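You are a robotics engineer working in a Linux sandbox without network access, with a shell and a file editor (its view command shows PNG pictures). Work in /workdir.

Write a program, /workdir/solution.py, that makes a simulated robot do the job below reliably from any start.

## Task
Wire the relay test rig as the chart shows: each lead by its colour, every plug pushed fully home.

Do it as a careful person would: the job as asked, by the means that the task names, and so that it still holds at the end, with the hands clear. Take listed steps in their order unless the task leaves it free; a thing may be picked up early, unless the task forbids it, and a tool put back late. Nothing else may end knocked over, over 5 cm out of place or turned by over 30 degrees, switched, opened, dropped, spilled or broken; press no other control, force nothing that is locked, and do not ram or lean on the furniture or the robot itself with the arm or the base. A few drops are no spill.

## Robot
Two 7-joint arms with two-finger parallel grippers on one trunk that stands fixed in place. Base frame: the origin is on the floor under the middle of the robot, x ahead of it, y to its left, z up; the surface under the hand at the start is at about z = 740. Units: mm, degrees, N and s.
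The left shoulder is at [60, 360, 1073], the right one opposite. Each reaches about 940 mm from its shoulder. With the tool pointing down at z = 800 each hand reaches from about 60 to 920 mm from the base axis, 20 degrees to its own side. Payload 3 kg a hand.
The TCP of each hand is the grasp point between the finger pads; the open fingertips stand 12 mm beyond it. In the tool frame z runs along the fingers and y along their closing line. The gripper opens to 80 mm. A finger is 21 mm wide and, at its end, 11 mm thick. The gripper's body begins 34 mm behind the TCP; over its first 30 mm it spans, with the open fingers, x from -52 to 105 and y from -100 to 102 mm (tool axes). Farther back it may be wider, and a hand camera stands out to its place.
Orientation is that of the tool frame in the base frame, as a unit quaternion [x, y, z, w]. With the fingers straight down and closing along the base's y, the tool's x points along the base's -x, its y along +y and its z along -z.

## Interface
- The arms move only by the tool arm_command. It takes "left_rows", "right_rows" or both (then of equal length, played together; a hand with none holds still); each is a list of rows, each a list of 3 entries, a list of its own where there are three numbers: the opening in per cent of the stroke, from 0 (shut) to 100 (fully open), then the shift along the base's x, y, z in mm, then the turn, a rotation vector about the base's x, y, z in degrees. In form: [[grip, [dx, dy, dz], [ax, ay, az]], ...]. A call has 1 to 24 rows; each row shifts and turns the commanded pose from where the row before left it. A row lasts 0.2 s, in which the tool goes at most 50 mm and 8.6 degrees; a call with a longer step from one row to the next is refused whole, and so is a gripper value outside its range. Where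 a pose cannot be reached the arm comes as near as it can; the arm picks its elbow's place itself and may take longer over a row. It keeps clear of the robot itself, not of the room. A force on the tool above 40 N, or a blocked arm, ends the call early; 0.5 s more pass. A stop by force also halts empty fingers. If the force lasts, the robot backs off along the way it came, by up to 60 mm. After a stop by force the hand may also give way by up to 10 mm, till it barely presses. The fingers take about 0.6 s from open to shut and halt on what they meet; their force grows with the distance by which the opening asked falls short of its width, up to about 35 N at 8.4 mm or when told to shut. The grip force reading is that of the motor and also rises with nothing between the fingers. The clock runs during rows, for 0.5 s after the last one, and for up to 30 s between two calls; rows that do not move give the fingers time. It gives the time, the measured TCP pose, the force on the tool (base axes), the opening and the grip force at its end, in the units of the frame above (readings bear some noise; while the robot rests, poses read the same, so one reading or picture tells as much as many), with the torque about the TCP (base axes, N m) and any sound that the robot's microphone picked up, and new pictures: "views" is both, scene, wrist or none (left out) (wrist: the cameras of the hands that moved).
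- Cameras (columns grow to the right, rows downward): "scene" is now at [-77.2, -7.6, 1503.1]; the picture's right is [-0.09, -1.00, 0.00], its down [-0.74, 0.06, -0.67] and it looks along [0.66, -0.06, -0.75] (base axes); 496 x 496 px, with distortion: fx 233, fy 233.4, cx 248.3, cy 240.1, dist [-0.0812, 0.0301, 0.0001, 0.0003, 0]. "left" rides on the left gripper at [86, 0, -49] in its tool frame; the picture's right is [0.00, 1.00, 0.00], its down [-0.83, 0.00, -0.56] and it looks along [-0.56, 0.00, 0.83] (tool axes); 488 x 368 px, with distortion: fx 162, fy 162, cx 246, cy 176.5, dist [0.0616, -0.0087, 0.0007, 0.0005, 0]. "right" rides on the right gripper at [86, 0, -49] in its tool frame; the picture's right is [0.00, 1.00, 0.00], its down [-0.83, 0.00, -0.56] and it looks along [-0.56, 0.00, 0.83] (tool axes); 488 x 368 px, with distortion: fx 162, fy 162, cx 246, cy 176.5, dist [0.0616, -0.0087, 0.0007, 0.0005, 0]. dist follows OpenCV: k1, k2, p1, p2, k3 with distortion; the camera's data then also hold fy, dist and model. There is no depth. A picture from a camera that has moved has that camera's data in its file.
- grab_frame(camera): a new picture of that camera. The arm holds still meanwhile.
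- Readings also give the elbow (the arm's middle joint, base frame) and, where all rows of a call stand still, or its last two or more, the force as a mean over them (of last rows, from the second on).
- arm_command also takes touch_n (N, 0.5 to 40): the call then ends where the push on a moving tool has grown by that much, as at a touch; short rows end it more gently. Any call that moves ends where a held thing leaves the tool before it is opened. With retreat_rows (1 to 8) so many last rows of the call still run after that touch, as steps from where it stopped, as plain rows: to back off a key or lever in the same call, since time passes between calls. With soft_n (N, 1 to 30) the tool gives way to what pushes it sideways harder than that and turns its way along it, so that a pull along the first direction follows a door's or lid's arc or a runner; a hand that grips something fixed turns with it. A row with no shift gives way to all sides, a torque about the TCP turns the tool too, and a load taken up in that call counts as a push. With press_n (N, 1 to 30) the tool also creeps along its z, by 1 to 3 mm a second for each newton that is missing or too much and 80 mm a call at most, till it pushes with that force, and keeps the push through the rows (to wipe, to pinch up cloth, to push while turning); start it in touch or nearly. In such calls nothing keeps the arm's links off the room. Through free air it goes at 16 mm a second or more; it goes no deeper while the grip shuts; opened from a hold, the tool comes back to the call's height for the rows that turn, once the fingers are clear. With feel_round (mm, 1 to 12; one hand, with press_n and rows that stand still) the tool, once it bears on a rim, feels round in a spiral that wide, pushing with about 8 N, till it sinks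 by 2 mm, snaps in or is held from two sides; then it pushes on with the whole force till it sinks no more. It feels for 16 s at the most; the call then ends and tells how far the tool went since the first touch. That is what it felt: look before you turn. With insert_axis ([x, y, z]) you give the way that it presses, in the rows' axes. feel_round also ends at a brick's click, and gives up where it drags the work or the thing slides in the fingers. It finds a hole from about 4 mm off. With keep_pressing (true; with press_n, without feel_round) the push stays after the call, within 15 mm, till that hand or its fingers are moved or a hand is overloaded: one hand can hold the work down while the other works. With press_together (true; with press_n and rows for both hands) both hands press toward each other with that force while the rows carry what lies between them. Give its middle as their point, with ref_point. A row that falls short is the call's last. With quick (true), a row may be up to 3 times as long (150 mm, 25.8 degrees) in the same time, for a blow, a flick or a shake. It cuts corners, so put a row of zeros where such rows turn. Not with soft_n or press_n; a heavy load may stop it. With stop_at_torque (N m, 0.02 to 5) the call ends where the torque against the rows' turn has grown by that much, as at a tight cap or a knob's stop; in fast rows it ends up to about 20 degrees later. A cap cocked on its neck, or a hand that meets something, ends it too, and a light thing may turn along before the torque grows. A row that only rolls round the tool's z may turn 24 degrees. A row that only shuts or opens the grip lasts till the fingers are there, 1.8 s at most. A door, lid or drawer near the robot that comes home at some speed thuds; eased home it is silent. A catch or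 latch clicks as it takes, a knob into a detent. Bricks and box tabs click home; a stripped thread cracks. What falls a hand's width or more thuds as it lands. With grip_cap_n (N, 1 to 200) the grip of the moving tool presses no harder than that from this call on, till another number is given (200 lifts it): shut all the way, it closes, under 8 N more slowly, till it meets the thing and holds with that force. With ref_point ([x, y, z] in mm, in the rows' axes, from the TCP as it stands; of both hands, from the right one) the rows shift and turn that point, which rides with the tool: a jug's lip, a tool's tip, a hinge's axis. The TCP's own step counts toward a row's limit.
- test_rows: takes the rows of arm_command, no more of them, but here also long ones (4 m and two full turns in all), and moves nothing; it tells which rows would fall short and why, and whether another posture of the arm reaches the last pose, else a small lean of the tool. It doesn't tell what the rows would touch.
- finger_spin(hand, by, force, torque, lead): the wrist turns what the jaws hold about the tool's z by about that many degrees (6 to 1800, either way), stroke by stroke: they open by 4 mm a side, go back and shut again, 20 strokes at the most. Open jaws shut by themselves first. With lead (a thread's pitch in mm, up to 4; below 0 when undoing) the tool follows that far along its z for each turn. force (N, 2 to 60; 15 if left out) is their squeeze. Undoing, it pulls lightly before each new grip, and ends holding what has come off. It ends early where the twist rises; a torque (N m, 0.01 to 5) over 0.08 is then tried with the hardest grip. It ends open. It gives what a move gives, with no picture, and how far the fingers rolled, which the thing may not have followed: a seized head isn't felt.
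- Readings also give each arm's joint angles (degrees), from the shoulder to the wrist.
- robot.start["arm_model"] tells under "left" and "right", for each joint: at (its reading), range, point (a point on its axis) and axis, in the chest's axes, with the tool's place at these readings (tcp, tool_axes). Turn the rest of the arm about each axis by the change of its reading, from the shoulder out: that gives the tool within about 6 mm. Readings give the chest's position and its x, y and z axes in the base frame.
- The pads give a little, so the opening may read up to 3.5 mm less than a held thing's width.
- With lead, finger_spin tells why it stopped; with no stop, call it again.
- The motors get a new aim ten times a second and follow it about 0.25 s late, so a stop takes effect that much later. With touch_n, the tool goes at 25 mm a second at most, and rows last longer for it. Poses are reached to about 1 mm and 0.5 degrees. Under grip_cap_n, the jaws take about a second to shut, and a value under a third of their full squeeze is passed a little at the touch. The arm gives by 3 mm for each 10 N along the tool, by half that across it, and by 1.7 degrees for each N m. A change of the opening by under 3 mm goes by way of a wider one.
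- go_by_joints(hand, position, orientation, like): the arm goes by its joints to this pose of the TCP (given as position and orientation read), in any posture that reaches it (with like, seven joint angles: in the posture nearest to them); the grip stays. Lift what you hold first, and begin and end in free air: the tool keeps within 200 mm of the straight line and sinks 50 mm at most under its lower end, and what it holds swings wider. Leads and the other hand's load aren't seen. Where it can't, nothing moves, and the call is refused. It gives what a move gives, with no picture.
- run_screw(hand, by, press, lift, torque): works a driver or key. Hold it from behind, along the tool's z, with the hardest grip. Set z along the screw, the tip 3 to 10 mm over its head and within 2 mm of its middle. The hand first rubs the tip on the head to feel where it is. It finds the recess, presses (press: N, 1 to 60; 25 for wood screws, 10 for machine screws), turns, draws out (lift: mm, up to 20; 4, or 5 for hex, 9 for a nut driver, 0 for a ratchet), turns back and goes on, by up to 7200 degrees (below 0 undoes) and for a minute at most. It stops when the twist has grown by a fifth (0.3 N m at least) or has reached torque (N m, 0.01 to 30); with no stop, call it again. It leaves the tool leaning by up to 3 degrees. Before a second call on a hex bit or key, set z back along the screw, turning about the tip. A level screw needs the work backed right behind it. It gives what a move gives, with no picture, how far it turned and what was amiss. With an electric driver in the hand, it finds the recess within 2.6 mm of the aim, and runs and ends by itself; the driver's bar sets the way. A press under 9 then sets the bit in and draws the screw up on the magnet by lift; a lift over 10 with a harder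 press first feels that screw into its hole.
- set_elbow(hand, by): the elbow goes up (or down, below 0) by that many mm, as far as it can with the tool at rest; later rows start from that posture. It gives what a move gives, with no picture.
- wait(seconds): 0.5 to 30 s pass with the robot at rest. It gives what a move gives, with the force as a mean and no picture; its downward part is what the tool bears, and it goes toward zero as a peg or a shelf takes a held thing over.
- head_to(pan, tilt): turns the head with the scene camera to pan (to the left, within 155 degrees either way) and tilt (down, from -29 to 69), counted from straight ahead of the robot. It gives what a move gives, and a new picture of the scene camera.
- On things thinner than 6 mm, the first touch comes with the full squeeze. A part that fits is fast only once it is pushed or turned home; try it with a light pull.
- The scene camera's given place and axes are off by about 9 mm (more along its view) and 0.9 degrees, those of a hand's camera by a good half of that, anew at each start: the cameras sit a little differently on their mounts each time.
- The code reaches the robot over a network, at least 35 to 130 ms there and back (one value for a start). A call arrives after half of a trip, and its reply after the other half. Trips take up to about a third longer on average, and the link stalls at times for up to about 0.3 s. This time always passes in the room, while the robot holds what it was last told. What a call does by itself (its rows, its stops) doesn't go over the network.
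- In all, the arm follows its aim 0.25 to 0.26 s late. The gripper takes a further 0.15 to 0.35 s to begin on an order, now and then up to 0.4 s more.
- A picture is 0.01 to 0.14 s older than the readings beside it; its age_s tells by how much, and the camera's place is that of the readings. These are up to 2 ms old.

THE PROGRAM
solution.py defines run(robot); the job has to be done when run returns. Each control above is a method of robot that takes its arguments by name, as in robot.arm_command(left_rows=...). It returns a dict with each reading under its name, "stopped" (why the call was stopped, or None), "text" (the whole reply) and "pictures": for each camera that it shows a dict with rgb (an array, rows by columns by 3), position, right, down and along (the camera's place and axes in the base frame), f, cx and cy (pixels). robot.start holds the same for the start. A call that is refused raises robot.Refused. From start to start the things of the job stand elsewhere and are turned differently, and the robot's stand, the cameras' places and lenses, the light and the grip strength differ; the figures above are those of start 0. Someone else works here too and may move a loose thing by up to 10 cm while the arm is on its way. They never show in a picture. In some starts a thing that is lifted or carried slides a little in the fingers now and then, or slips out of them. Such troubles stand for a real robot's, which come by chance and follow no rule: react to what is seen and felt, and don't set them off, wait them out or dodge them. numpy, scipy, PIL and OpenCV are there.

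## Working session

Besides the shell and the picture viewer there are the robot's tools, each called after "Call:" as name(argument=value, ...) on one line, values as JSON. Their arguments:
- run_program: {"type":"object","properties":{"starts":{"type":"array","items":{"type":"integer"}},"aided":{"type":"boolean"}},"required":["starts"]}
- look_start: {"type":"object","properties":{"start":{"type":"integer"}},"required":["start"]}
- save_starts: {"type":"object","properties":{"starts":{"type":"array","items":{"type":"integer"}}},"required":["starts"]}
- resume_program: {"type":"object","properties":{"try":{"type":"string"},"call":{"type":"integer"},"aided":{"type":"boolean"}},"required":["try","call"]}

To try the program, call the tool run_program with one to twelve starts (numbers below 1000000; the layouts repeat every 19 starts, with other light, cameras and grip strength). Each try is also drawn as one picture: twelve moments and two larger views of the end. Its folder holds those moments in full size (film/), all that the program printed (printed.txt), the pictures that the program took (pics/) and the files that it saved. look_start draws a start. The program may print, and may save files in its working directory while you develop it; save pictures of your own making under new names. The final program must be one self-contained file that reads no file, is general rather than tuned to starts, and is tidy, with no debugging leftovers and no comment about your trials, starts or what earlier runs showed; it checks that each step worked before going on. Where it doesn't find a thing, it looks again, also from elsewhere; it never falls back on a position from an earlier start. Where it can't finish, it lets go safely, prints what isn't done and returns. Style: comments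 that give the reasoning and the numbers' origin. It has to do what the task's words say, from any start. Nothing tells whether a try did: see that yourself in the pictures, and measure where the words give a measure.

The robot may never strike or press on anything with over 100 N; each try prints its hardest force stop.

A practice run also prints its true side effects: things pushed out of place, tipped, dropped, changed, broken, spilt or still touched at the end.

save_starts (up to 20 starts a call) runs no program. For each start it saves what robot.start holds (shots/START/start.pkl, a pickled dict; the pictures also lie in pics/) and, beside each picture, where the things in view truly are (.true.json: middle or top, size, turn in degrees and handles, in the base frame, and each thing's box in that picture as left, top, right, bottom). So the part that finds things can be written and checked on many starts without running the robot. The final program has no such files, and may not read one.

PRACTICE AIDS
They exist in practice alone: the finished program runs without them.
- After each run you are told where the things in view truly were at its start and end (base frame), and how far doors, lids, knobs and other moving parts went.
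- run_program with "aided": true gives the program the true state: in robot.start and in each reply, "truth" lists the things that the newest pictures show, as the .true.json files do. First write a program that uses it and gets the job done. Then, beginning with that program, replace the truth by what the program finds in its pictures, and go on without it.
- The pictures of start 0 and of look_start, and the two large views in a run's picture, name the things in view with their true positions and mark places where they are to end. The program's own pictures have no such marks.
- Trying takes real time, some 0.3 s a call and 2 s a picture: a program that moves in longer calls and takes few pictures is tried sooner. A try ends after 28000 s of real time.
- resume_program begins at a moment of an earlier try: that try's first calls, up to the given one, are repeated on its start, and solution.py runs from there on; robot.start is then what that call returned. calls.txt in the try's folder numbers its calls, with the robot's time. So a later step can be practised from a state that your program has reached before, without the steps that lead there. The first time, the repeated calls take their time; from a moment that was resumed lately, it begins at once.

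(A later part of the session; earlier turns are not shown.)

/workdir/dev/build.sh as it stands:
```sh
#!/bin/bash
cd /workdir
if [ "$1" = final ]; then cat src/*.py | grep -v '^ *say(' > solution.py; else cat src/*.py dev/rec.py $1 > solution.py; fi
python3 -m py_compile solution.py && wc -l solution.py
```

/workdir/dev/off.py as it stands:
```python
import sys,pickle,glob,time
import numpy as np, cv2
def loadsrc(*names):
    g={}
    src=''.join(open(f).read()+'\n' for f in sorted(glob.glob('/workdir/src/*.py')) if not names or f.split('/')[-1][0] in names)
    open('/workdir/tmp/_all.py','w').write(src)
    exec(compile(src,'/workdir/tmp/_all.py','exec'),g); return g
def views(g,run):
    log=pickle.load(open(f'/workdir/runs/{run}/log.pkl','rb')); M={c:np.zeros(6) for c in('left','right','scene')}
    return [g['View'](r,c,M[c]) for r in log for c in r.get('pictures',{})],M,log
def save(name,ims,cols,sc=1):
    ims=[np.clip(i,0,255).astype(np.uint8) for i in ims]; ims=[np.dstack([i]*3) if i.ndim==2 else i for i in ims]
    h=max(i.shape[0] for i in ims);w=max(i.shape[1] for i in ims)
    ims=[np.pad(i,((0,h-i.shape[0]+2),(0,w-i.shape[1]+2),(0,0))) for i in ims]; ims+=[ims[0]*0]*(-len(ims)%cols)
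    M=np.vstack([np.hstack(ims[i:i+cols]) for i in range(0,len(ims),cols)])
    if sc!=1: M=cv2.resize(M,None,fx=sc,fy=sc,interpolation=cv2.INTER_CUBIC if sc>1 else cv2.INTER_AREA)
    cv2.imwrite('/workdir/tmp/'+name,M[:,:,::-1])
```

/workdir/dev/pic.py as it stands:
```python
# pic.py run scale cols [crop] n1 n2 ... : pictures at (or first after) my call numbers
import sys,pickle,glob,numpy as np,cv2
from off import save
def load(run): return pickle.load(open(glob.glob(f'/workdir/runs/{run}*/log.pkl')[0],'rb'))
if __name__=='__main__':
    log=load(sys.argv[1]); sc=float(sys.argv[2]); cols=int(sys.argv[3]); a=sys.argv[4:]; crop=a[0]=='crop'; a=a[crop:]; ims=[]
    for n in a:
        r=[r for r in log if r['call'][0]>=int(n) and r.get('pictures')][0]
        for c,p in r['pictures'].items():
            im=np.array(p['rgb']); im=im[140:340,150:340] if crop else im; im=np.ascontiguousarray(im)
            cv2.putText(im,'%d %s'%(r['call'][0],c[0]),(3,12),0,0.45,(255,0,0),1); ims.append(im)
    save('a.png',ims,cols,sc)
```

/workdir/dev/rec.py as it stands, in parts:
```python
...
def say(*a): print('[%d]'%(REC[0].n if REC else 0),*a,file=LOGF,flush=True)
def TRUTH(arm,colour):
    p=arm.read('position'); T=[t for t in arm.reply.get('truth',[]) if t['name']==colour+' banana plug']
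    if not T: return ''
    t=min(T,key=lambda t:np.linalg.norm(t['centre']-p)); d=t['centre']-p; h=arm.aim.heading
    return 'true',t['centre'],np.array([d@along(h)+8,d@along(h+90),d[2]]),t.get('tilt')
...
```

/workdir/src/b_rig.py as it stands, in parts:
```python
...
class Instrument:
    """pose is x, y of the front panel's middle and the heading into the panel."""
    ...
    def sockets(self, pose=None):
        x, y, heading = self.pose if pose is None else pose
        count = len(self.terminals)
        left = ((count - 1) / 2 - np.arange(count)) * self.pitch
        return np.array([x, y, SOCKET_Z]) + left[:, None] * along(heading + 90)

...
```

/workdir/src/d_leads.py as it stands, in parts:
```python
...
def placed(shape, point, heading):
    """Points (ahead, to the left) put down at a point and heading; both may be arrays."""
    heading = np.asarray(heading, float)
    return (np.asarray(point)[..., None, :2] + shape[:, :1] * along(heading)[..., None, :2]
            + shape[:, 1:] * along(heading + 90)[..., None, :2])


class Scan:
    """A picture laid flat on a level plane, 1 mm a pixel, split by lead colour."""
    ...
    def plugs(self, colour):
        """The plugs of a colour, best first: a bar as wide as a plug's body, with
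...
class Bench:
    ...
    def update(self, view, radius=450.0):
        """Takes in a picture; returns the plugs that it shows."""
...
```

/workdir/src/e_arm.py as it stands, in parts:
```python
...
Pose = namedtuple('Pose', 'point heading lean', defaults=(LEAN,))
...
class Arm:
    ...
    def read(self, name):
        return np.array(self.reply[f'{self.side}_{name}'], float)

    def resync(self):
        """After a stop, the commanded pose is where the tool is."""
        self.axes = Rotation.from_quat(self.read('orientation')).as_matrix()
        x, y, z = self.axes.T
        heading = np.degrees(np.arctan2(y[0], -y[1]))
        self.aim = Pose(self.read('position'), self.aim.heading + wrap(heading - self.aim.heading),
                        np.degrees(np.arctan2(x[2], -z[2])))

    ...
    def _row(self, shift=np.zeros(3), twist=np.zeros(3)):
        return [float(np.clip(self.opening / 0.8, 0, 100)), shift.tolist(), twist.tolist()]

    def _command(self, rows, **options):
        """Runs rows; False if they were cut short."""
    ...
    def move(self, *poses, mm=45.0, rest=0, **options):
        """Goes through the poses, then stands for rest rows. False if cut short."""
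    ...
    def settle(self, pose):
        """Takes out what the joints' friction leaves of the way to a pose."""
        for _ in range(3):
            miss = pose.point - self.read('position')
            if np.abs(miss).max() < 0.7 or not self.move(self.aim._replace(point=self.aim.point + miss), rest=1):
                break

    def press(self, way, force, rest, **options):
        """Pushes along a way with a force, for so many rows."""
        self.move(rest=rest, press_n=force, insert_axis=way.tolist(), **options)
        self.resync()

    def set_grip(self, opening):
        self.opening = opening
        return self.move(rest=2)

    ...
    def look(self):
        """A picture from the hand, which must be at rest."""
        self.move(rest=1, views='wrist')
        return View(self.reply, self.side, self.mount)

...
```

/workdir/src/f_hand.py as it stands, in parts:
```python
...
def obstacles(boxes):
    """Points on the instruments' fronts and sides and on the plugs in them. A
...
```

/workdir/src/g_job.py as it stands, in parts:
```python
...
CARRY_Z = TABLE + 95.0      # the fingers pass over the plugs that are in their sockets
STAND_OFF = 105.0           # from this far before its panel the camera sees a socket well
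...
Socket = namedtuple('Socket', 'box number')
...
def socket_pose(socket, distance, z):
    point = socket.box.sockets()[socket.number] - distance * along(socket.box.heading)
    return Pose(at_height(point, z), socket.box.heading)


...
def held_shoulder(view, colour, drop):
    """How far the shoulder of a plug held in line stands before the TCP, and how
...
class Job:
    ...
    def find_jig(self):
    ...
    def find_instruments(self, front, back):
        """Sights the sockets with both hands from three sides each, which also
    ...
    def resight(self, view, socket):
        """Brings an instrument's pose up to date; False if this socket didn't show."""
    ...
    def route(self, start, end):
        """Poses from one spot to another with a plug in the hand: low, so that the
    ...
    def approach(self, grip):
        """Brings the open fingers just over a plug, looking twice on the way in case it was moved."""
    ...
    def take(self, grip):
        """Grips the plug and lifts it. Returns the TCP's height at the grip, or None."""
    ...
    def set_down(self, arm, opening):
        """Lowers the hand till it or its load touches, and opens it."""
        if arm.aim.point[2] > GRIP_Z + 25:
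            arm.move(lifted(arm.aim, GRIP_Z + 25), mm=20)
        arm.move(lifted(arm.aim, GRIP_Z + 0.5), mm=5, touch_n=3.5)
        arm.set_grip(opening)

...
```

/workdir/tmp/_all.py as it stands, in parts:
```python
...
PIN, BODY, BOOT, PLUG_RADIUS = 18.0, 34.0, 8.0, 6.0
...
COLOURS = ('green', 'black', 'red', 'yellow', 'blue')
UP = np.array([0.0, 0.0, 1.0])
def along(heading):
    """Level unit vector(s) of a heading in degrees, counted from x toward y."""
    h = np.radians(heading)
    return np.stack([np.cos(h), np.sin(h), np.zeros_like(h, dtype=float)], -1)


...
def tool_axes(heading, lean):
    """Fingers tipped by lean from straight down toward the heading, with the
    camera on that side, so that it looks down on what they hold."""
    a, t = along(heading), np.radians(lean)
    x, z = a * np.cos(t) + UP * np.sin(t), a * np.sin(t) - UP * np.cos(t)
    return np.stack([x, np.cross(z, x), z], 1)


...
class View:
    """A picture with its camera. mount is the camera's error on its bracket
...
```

View /workdir/tmp/b.png

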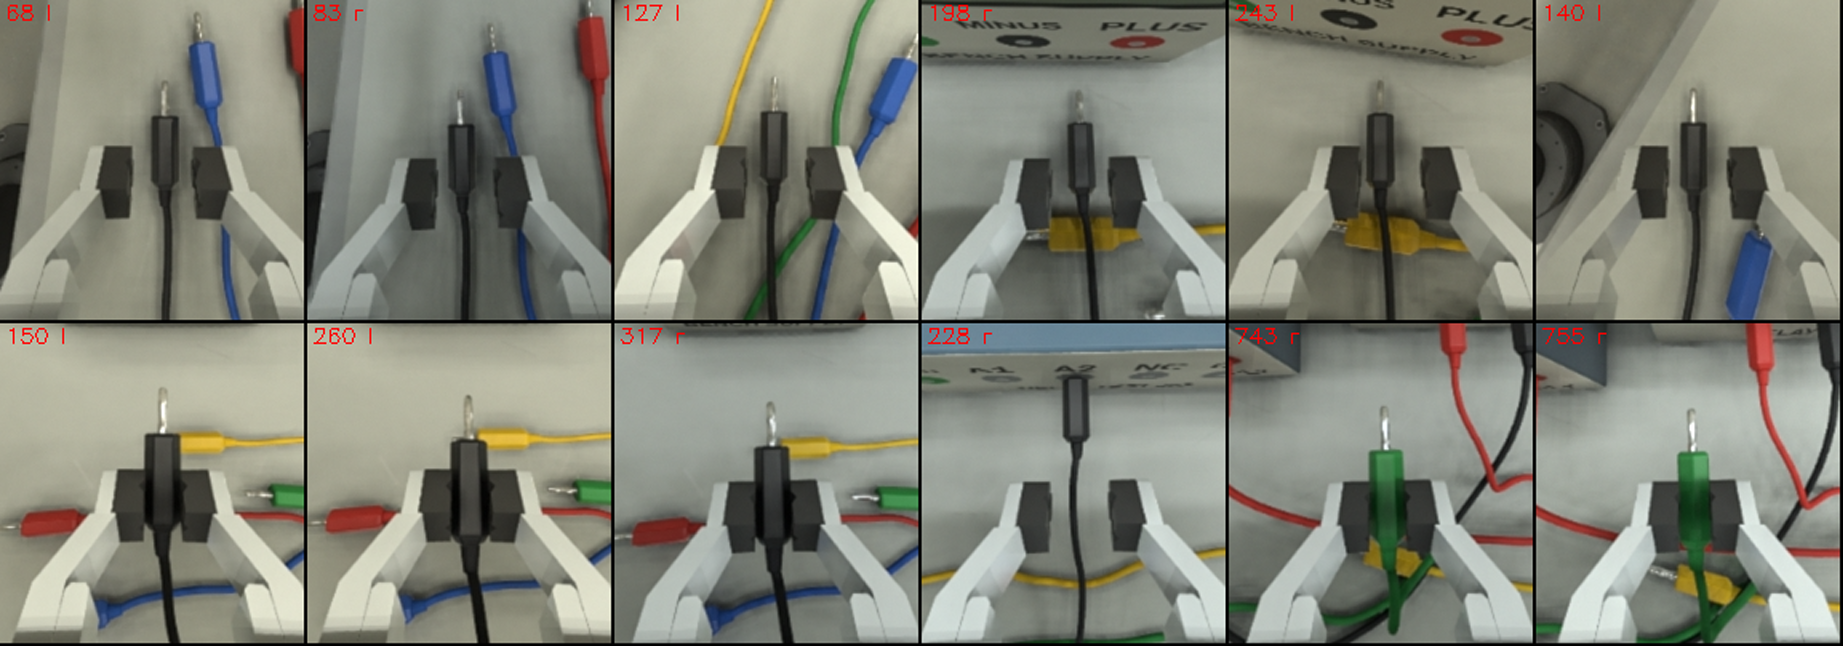

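View /workdir/tmp/a.png

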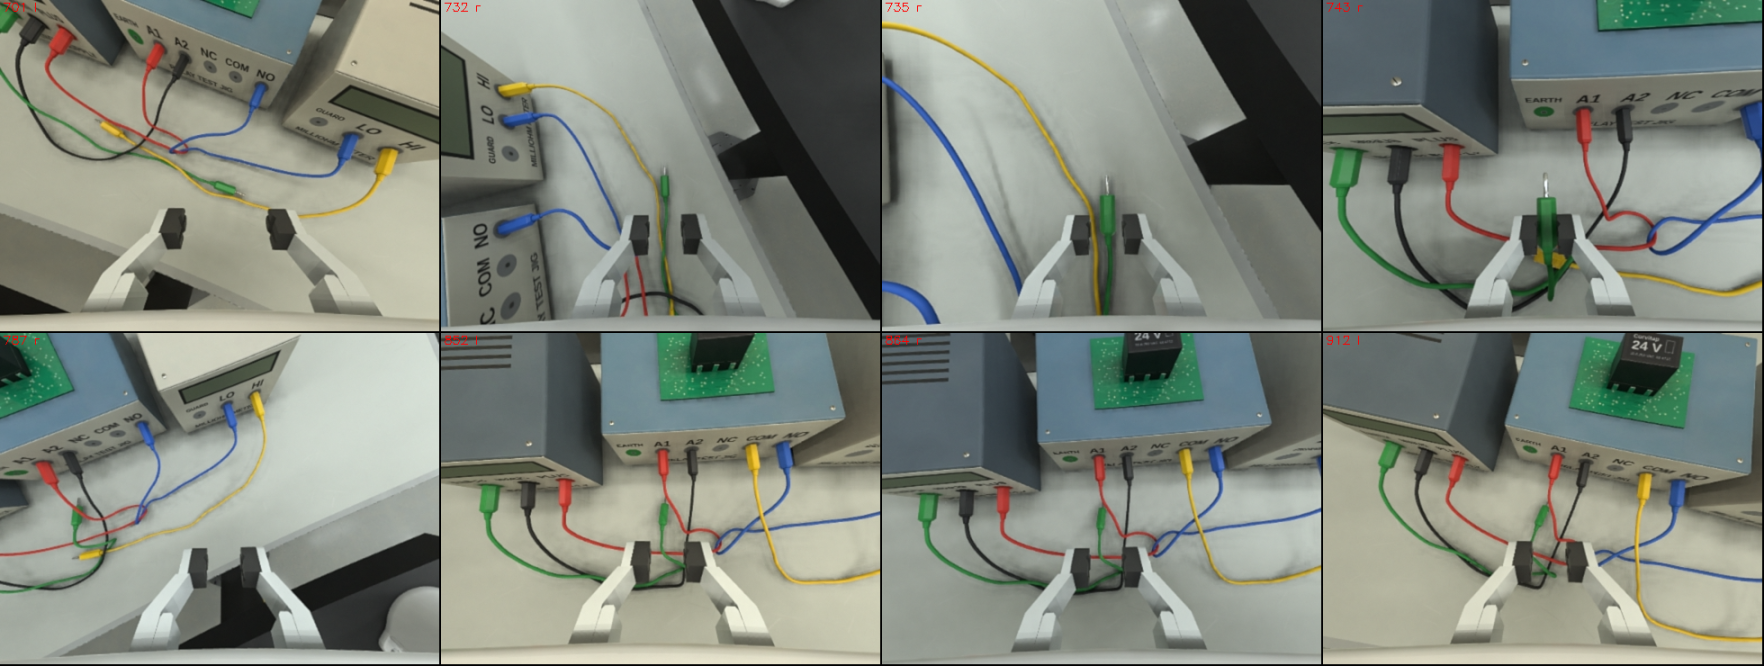

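```bash
cd /workdir/dev; cat > ctx.py <<'EOF'
# offline context of a run: boxes and mounts from q.txt, views by my call number
from off import *
from pic import load
import re
g=loadsrc(); g['say']=print; g['TRUTH']=lambda *a:''; globals().update({k:v for k,v in g.items() if k!='run'})
np.set_printoptions(precision=2,suppress=True,linewidth=200,legacy='1.25')
def context(run):
    log=load(run); q=open(glob.glob(f'/workdir/runs/{run}*/q.txt')[0]).read()
    l=[l for l in q.split('\n') if ' survey ' in l][-1]; A=[np.array(eval(a)) for a in re.findall(r'array\((\[.*?\])\)',l)]
    boxes=[Instrument(n,p) for n,p in zip(('jig','supply','meter'),A)]; M={'left':A[3],'right':A[4],'scene':np.zeros(6)}
    def view(n):
        r=[r for r in log if r['call'][0]>=n and r.get('pictures')][0]; c=list(r['pictures'])[0]; v=View(r,c,M[c]); v.reply=r; return v
    return log,boxes,view
C={'green':(0,200,0),'black':(255,255,255),'red':(255,0,0),'yellow':(255,220,0),'blue':(60,90,255)}
def paint(sc,plugs=()):
    im=sum(sc.shares[c][...,None]*np.array(C[c]) for c in COLOURS)+(~sc.seen)[...,None]*50.
    im=np.ascontiguousarray(np.clip(im,0,255).astype(np.uint8))
    for p in plugs:
        q=(placed(np.array([[-17,-9],[-17,9],[17,9],[35,0],[17,-9.]]),p.middle,p.heading)-sc.low)[:,::-1]
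        cv2.polylines(im,[(q*8).round().astype(np.int32)],True,(255,0,255),1,cv2.LINE_AA,3)
    return im[::-1,::-1]
EOF
cat > t5.py <<'EOF'
from ctx import *
log,boxes,view=context('015'); ims=[]
for n in (68,83,127,198,243,140):
    v=view(n); e=v.pose()[0]; sc=Scan(v,boxes,np.floor(e[:2]-70),np.floor(e[:2]+70)); P=sc.plugs('black'); print(n,P); ims.append(paint(sc,P))
save('a.png',ims,6,2.2)
EOF
python3 t5.py
cat > e11.py <<'EOF'

def _run(robot):
    job=Job(robot); front=job.find_jig(); job.find_instruments(front,0)
    named={b.name:b for b in job.boxes}
    job.wiring={c:[Socket(named[n],k) for n,k in e] for c,e in {'green': [('supply', 0), ('jig', 0)], 'black': [('supply', 1), ('jig', 2)], 'red': [('supply', 2), ('jig', 1)], 'yellow': [('jig', 4), ('meter', 2)], 'blue': [('jig', 5), ('meter', 1)]}.items()}
    walls=obstacles(job.boxes); arm=job.arms[0]
    G=[g for c in ('green','red','blue') for p in job.bench.plugs[c] if p.heading>0 and (g:=job.grip(p,arm,0,walls))]
    grip=job.approach(min(G,key=lambda g:g.cost)); socket=grip.socket; colour=grip.plug.colour
    way=job.route(grip.pose,socket_pose(socket,STAND_OFF,CARRY_Z)); height=job.take(grip); arm.move(*way,mm=32,rest=1); drop=height-746.5
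    rng=np.random.default_rng(int(abs(robot.start['left_position'][0])*10))
    T=[(s,e) for s in ('soft','servo','wiggle','regrip') for e in ((0,0),(5,0),(0,2.5),(-4,-1.5))]
    order=rng.permutation(len(T))
    order=sorted(order,key=lambda i:T[i][0]=='regrip')
    for i in order:
        strat,(ep,eh)=T[i]
        v=arm.look(); held=held_shoulder(v,colour,drop); job.resight(v,socket); tr=TRUTH(arm,colour)
        say('TRIAL',strat,ep,eh,held,tr)
        if not held: break
        n=along(socket.box.heading); S=socket.box.sockets()[socket.number]; reach=held[0]+PIN
        dz=-tr[2][2] if tr else drop; tilt=np.radians(90-tr[3]) if tr else 0
        tipl=tool_axes(0,44).T@np.array([reach,0,-dz+26*np.sin(tilt)])
        def pose(d): return Pose(S+d*n-tool_axes(socket.box.heading+eh,44+ep)@tipl,socket.box.heading+eh,44.+ep)
        def depth(): return (arm.read('position')-pose(0).point)@n
        def F(): f=arm.read('mean force') if 'left_mean force' in arm.reply else arm.read('force'); return np.array([f@n,f@along(socket.box.heading+90),f[2]])
        def st(l): say('   ',l,'%.1f'%depth(),F(),arm.read('torque')*10,arm.heard,'t%.0f'%arm.reply['time'],(arm.reply['stopped'] or '')[30:70],np.array([arm.aim.heading-socket.box.heading,arm.aim.lean]))
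        arm.heard=''; arm.move(pose(-22),pose(-5),mm=18,rest=1); arm.settle(pose(-5))
        arm.move(arm.aim._replace(point=arm.aim.point+10*n),mm=1.5,touch_n=3.0); arm.press(n,10.,5,feel_round=5.); st('felt')
        if depth()>4:
          if strat=='soft':
            for k in range(3):
                if 'snap' in arm.heard: break
                try: arm.press(n,11.,10,soft_n=1.0)
                except robot.Refused: break
                st('soft')
          elif strat=='servo':
            arm.move(rest=2)
            for k in range(10):
                if 'snap' in arm.heard: break
                f=F(); d=n*np.clip((11+f[0])*0.25,-1,2)+0.15*(f[1]*along(socket.box.heading+90)+f[2]*UP)
                arm.move(arm.aim._replace(point=arm.aim.point+d),rest=3); st('servo')
          elif strat=='wiggle':
            for amp in (2.,3.5,5.):
                if 'snap' in arm.heard: break
                a=np.linspace(0,2*np.pi,11); pts=np.r_[[np.zeros(3)],amp*(np.cos(a)[:,None]*along(socket.box.heading+90)+0.5*np.sin(a)[:,None]*UP),[np.zeros(3)]*2]
                arm._command([arm._row(twist=t) for t in np.diff(pts,axis=0)],press_n=10.,insert_axis=n.tolist(),ref_point=(S+4*n-arm.read('position')).tolist()); arm.resync(); st('wiggle')
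          else:
            for k in range(2):
                if 'snap' in arm.heard: break
                arm.set_grip(18.); arm.set_grip(0.); st('regripped'); arm.press(n,11.,10); st('pressed')
        snap='snap' in arm.heard; say('RESULT',strat,ep,eh,snap,'%.1f'%depth())
        fs=[]
        for k in range(5):
            arm.move(arm.aim._replace(point=arm.aim.point-2*n),rest=2); fs.append((round(depth(),1),round(F()[0],1)))
            if not snap: break
        say('    out',fs,arm.heard)
        arm.move(arm.aim._replace(point=arm.aim.point-30*n),mm=6); arm.move(socket_pose(socket,STAND_OFF,CARRY_Z),mm=25,rest=1)
    job.set_down(arm,22.)
EOF
./build.sh dev/e11.py
```

```text
68 []
83 []
127 []
198 []
243 []
140 [Plug(colour='black', middle=array([343.19, 357.7 , 746.  ]), heading=119.00226661123634, fit=1.176696)]
1208 solution.py
```

View /workdir/tmp/a.png

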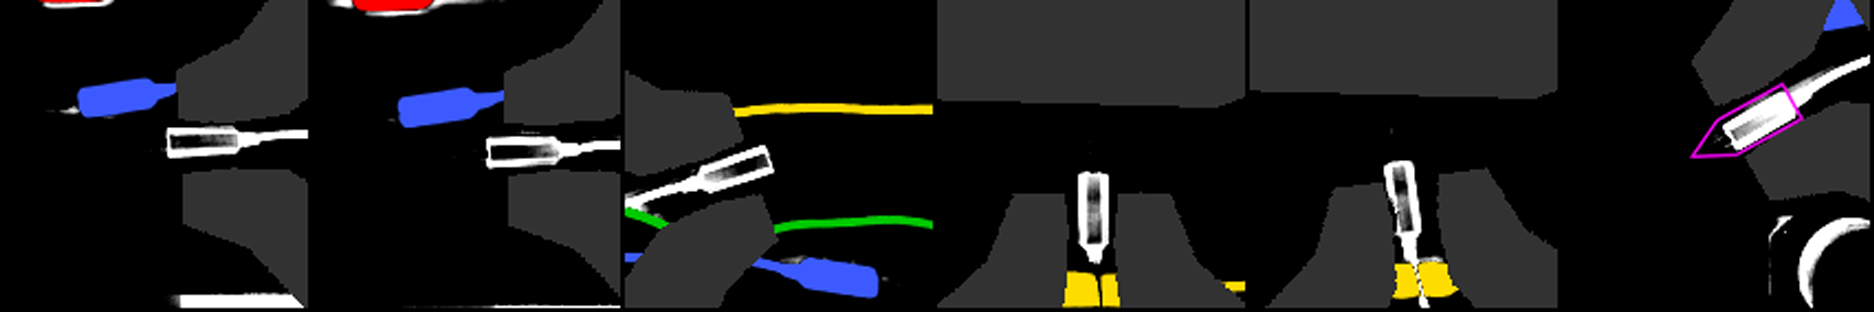

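Call:
run_program(starts=[0,6,11,16], aided=true)

```text
start 0: the program ran to its end; ended at 525 s after 307 calls; force stops 0; side effects: none; picture: runs/016_start0/film.png
truly, at the start (base frame, mm): red test lead middle [428.0, 120.0, 744.0]; red banana plug middle [442.0, 355.0, 746.0], turned -1.0 degrees; red banana plug middle [369.0, -106.0, 746.0], turned -29.0 degrees; blue test lead middle [420.0, 104.0, 743.0]; blue banana plug middle [389.0, 334.0, 746.0], turned 8.0 degrees; blue banana plug middle [411.0, -130.0, 746.0], turned 175.0 degrees; green test lead middle [440.0, -40.0, 742.0]; green banana plug middle [456.0, 196.0, 746.0], turned -159.0 degrees; green banana plug middle [423.0, -277.0, 746.0], turned 144.0 degrees; yellow test lead middle [490.0, 22.0, 742.0]; yellow banana plug middle [490.0, 259.0, 746.0], turned -153.0 degrees; yellow banana plug middle [489.0, -215.0, 746.0], turned 130.0 degrees; black test lead middle [522.0, 90.0, 742.0]; black banana plug middle [521.0, 327.0, 746.0], turned -20.0 degrees; black banana plug middle [524.0, -147.0, 746.0], turned 13.0 degrees; bench supply middle [673.0, 270.0, 802.0], turned -92.0 degrees
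truly, at the end (base frame, mm): red test lead middle [392.0, 104.0, 744.0]; red banana plug middle [489.0, 229.0, 754.0], turned 108.0 degrees; red banana plug middle [373.0, -108.0, 746.0], turned -42.0 degrees; blue test lead middle [408.0, 105.0, 744.0]; blue banana plug middle [388.0, 341.0, 746.0], turned 174.0 degrees; blue banana plug middle [411.0, -131.0, 746.0], turned 174.0 degrees; green test lead middle [440.0, -40.0, 742.0]; green banana plug middle [456.0, 196.0, 746.0], turned -159.0 degrees; green banana plug middle [423.0, -277.0, 746.0], turned 144.0 degrees; yellow test lead middle [490.0, 22.0, 742.0]; yellow banana plug middle [490.0, 260.0, 746.0], turned -58.0 degrees; yellow banana plug middle [489.0, -215.0, 746.0], turned 80.0 degrees; black test lead middle [522.0, 90.0, 742.0]; black banana plug middle [521.0, 327.0, 746.0], turned -20.0 degrees; black banana plug middle [524.0, -147.0, 746.0], turned 13.0 degrees; bench supply middle [673.0, 270.0, 802.0], turned -91.0 degrees

start 6: the program ran to its end; ended at 247 s after 127 calls; force stops 1, the hardest at 40 N; side effects: black lead b is still touched; picture: runs/016_start6/film.png
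truly, at the start (base frame, mm): red test lead middle [423.0, -157.0, 742.0]; red banana plug middle [403.0, 79.0, 746.0], turned -150.0 degrees; red banana plug middle [444.0, -393.0, 746.0], turned 38.0 degrees; blue test lead middle [438.0, 5.0, 742.0]; blue banana plug middle [430.0, 241.0, 746.0], turned -11.0 degrees; blue banana plug middle [448.0, -232.0, 746.0], turned 35.0 degrees; green test lead middle [477.0, -25.0, 742.0]; green banana plug middle [471.0, 212.0, 746.0], turned -147.0 degrees; green banana plug middle [481.0, -262.0, 746.0], turned 144.0 degrees; yellow test lead middle [527.0, 21.0, 742.0]; yellow banana plug middle [524.0, 257.0, 746.0], turned -153.0 degrees; yellow banana plug middle [529.0, -216.0, 746.0], turned 130.0 degrees; black test lead middle [570.0, 98.0, 742.0]; black banana plug middle [565.0, 334.0, 746.0], turned -19.0 degrees; black banana plug middle [577.0, -139.0, 746.0], turned 15.0 degrees; milliohm meter middle [719.0, -284.0, 802.0], turned -95.0 degrees
truly, at the end (base frame, mm): red test lead middle [416.0, -158.0, 742.0]; red banana plug middle [403.0, 78.0, 746.0], turned -154.0 degrees; red banana plug middle [444.0, -393.0, 746.0], turned 29.0 degrees; blue test lead middle [491.0, -143.0, 745.0]; blue banana plug middle [652.0, -147.0, 747.0], turned -28.0 degrees; blue banana plug middle [458.0, -328.0, 746.0], turned 23.0 degrees; green test lead middle [477.0, -25.0, 742.0]; green banana plug middle [471.0, 212.0, 746.0], turned -137.0 degrees; green banana plug middle [481.0, -262.0, 746.0], turned 114.0 degrees; yellow test lead middle [527.0, 21.0, 742.0]; yellow banana plug middle [524.0, 257.0, 746.0], turned -150.0 degrees; yellow banana plug middle [529.0, -216.0, 746.0], turned 117.0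 degrees; black test lead middle [570.0, 97.0, 742.0]; black banana plug middle [565.0, 334.0, 746.0], turned -19.0 degrees; black banana plug middle [577.0, -140.0, 746.0], turned -178.0 degrees; relay test jig middle [744.0, -27.0, 806.0], turned -83.0 degrees

start 11: the program ran to its end; ended at 513 s after 284 calls; force stops 0; side effects: red lead a is still touched; picture: runs/016_start11/film.png
truly, at the start (base frame, mm): red test lead middle [285.0, -3.0, 742.0]; red banana plug middle [293.0, 234.0, 746.0], turned -157.0 degrees; red banana plug middle [277.0, -240.0, 746.0], turned 31.0 degrees; blue test lead middle [326.0, -8.0, 742.0]; blue banana plug middle [328.0, 229.0, 746.0], turned -13.0 degrees; blue banana plug middle [327.0, -245.0, 746.0], turned 33.0 degrees; green test lead middle [355.0, -102.0, 742.0]; green banana plug middle [375.0, 134.0, 746.0], turned -154.0 degrees; green banana plug middle [333.0, -338.0, 746.0], turned 138.0 degrees; yellow test lead middle [414.0, 37.0, 742.0]; yellow banana plug middle [380.0, 271.0, 746.0], turned -145.0 degrees; yellow banana plug middle [448.0, -198.0, 746.0], turned 138.0 degrees; black test lead middle [466.0, -80.0, 742.0]; black banana plug middle [455.0, 157.0, 746.0], turned -18.0 degrees; black banana plug middle [479.0, -317.0, 746.0], turned 16.0 degrees; milliohm meter middle [639.0, -260.0, 802.0], turned -97.0 degrees
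truly, at the end (base frame, mm): red test lead middle [324.0, 40.0, 745.0]; red banana plug middle [452.0, 162.0, 760.0], turned 90.0 degrees; red banana plug middle [272.0, -183.0, 746.0], turned 169.0 degrees; blue test lead middle [317.0, -8.0, 742.0]; blue banana plug middle [328.0, 228.0, 746.0], turned -97.0 degrees; blue banana plug middle [327.0, -245.0, 746.0], turned 60.0 degrees; green test lead middle [355.0, -102.0, 742.0]; green banana plug middle [375.0, 134.0, 746.0], turned -175.0 degrees; green banana plug middle [333.0, -338.0, 746.0], turned 132.0 degrees; yellow test lead middle [414.0, 37.0, 742.0]; yellow banana plug middle [380.0, 271.0, 746.0], turned -145.0 degrees; yellow banana plug middle [448.0, -198.0, 746.0], turned 138.0 degrees; black test lead middle [466.0, -80.0, 742.0]; black banana plug middle [455.0, 157.0, 746.0], turned 17.0 degrees; black banana plug middle [479.0, -317.0, 746.0], turned 14.0 degrees; bench supply middle [625.0, 233.0, 802.0], turned -82.0 degrees

start 16: the program ran to its end; ended at 45 s after 34 calls; force stops 0; side effects: none; picture: runs/016_start16/film.png
truly, at the start (base frame, mm): red test lead middle [285.0, -118.0, 742.0]; red banana plug middle [296.0, 119.0, 746.0], turned -157.0 degrees; red banana plug middle [274.0, -355.0, 746.0], turned 31.0 degrees; blue test lead middle [328.0, 35.0, 742.0]; blue banana plug middle [321.0, 272.0, 746.0], turned -11.0 degrees; blue banana plug middle [336.0, -202.0, 746.0], turned 35.0 degrees; green test lead middle [402.0, -95.0, 742.0]; green banana plug middle [392.0, 142.0, 746.0], turned -146.0 degrees; green banana plug middle [411.0, -331.0, 746.0], turned 145.0 degrees; yellow test lead middle [434.0, 32.0, 742.0]; yellow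 banana plug middle [428.0, 268.0, 746.0], turned -152.0 degrees; yellow banana plug middle [440.0, -205.0, 746.0], turned 131.0 degrees; black test lead middle [462.0, -91.0, 742.0]; black banana plug middle [474.0, 145.0, 746.0], turned -23.0 degrees; black banana plug middle [453.0, -328.0, 746.0], turned 11.0 degrees; milliohm meter middle [625.0, -266.0, 802.0], turned -95.0 degrees
truly, at the end (base frame, mm): red test lead middle [285.0, -118.0, 742.0]; red banana plug middle [296.0, 119.0, 746.0], turned -157.0 degrees; red banana plug middle [274.0, -355.0, 746.0], turned 31.0 degrees; blue test lead middle [328.0, 35.0, 742.0]; blue banana plug middle [321.0, 272.0, 746.0], turned -11.0 degrees; blue banana plug middle [336.0, -202.0, 746.0], turned 35.0 degrees; green test lead middle [402.0, -95.0, 742.0]; green banana plug middle [392.0, 142.0, 746.0], turned -146.0 degrees; green banana plug middle [411.0, -331.0, 746.0], turned 145.0 degrees; yellow test lead middle [434.0, 32.0, 742.0]; yellow banana plug middle [428.0, 268.0, 746.0], turned -152.0 degrees; yellow banana plug middle [440.0, -205.0, 746.0], turned 131.0 degrees; black test lead middle [462.0, -91.0, 742.0]; black banana plug middle [474.0, 145.0, 746.0], turned -23.0 degrees; black banana plug middle [453.0, -328.0, 746.0], turned 11.0 degrees; relay test jig middle [593.0, -17.0, 806.0], turned -84.0 degrees
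CRASH
```

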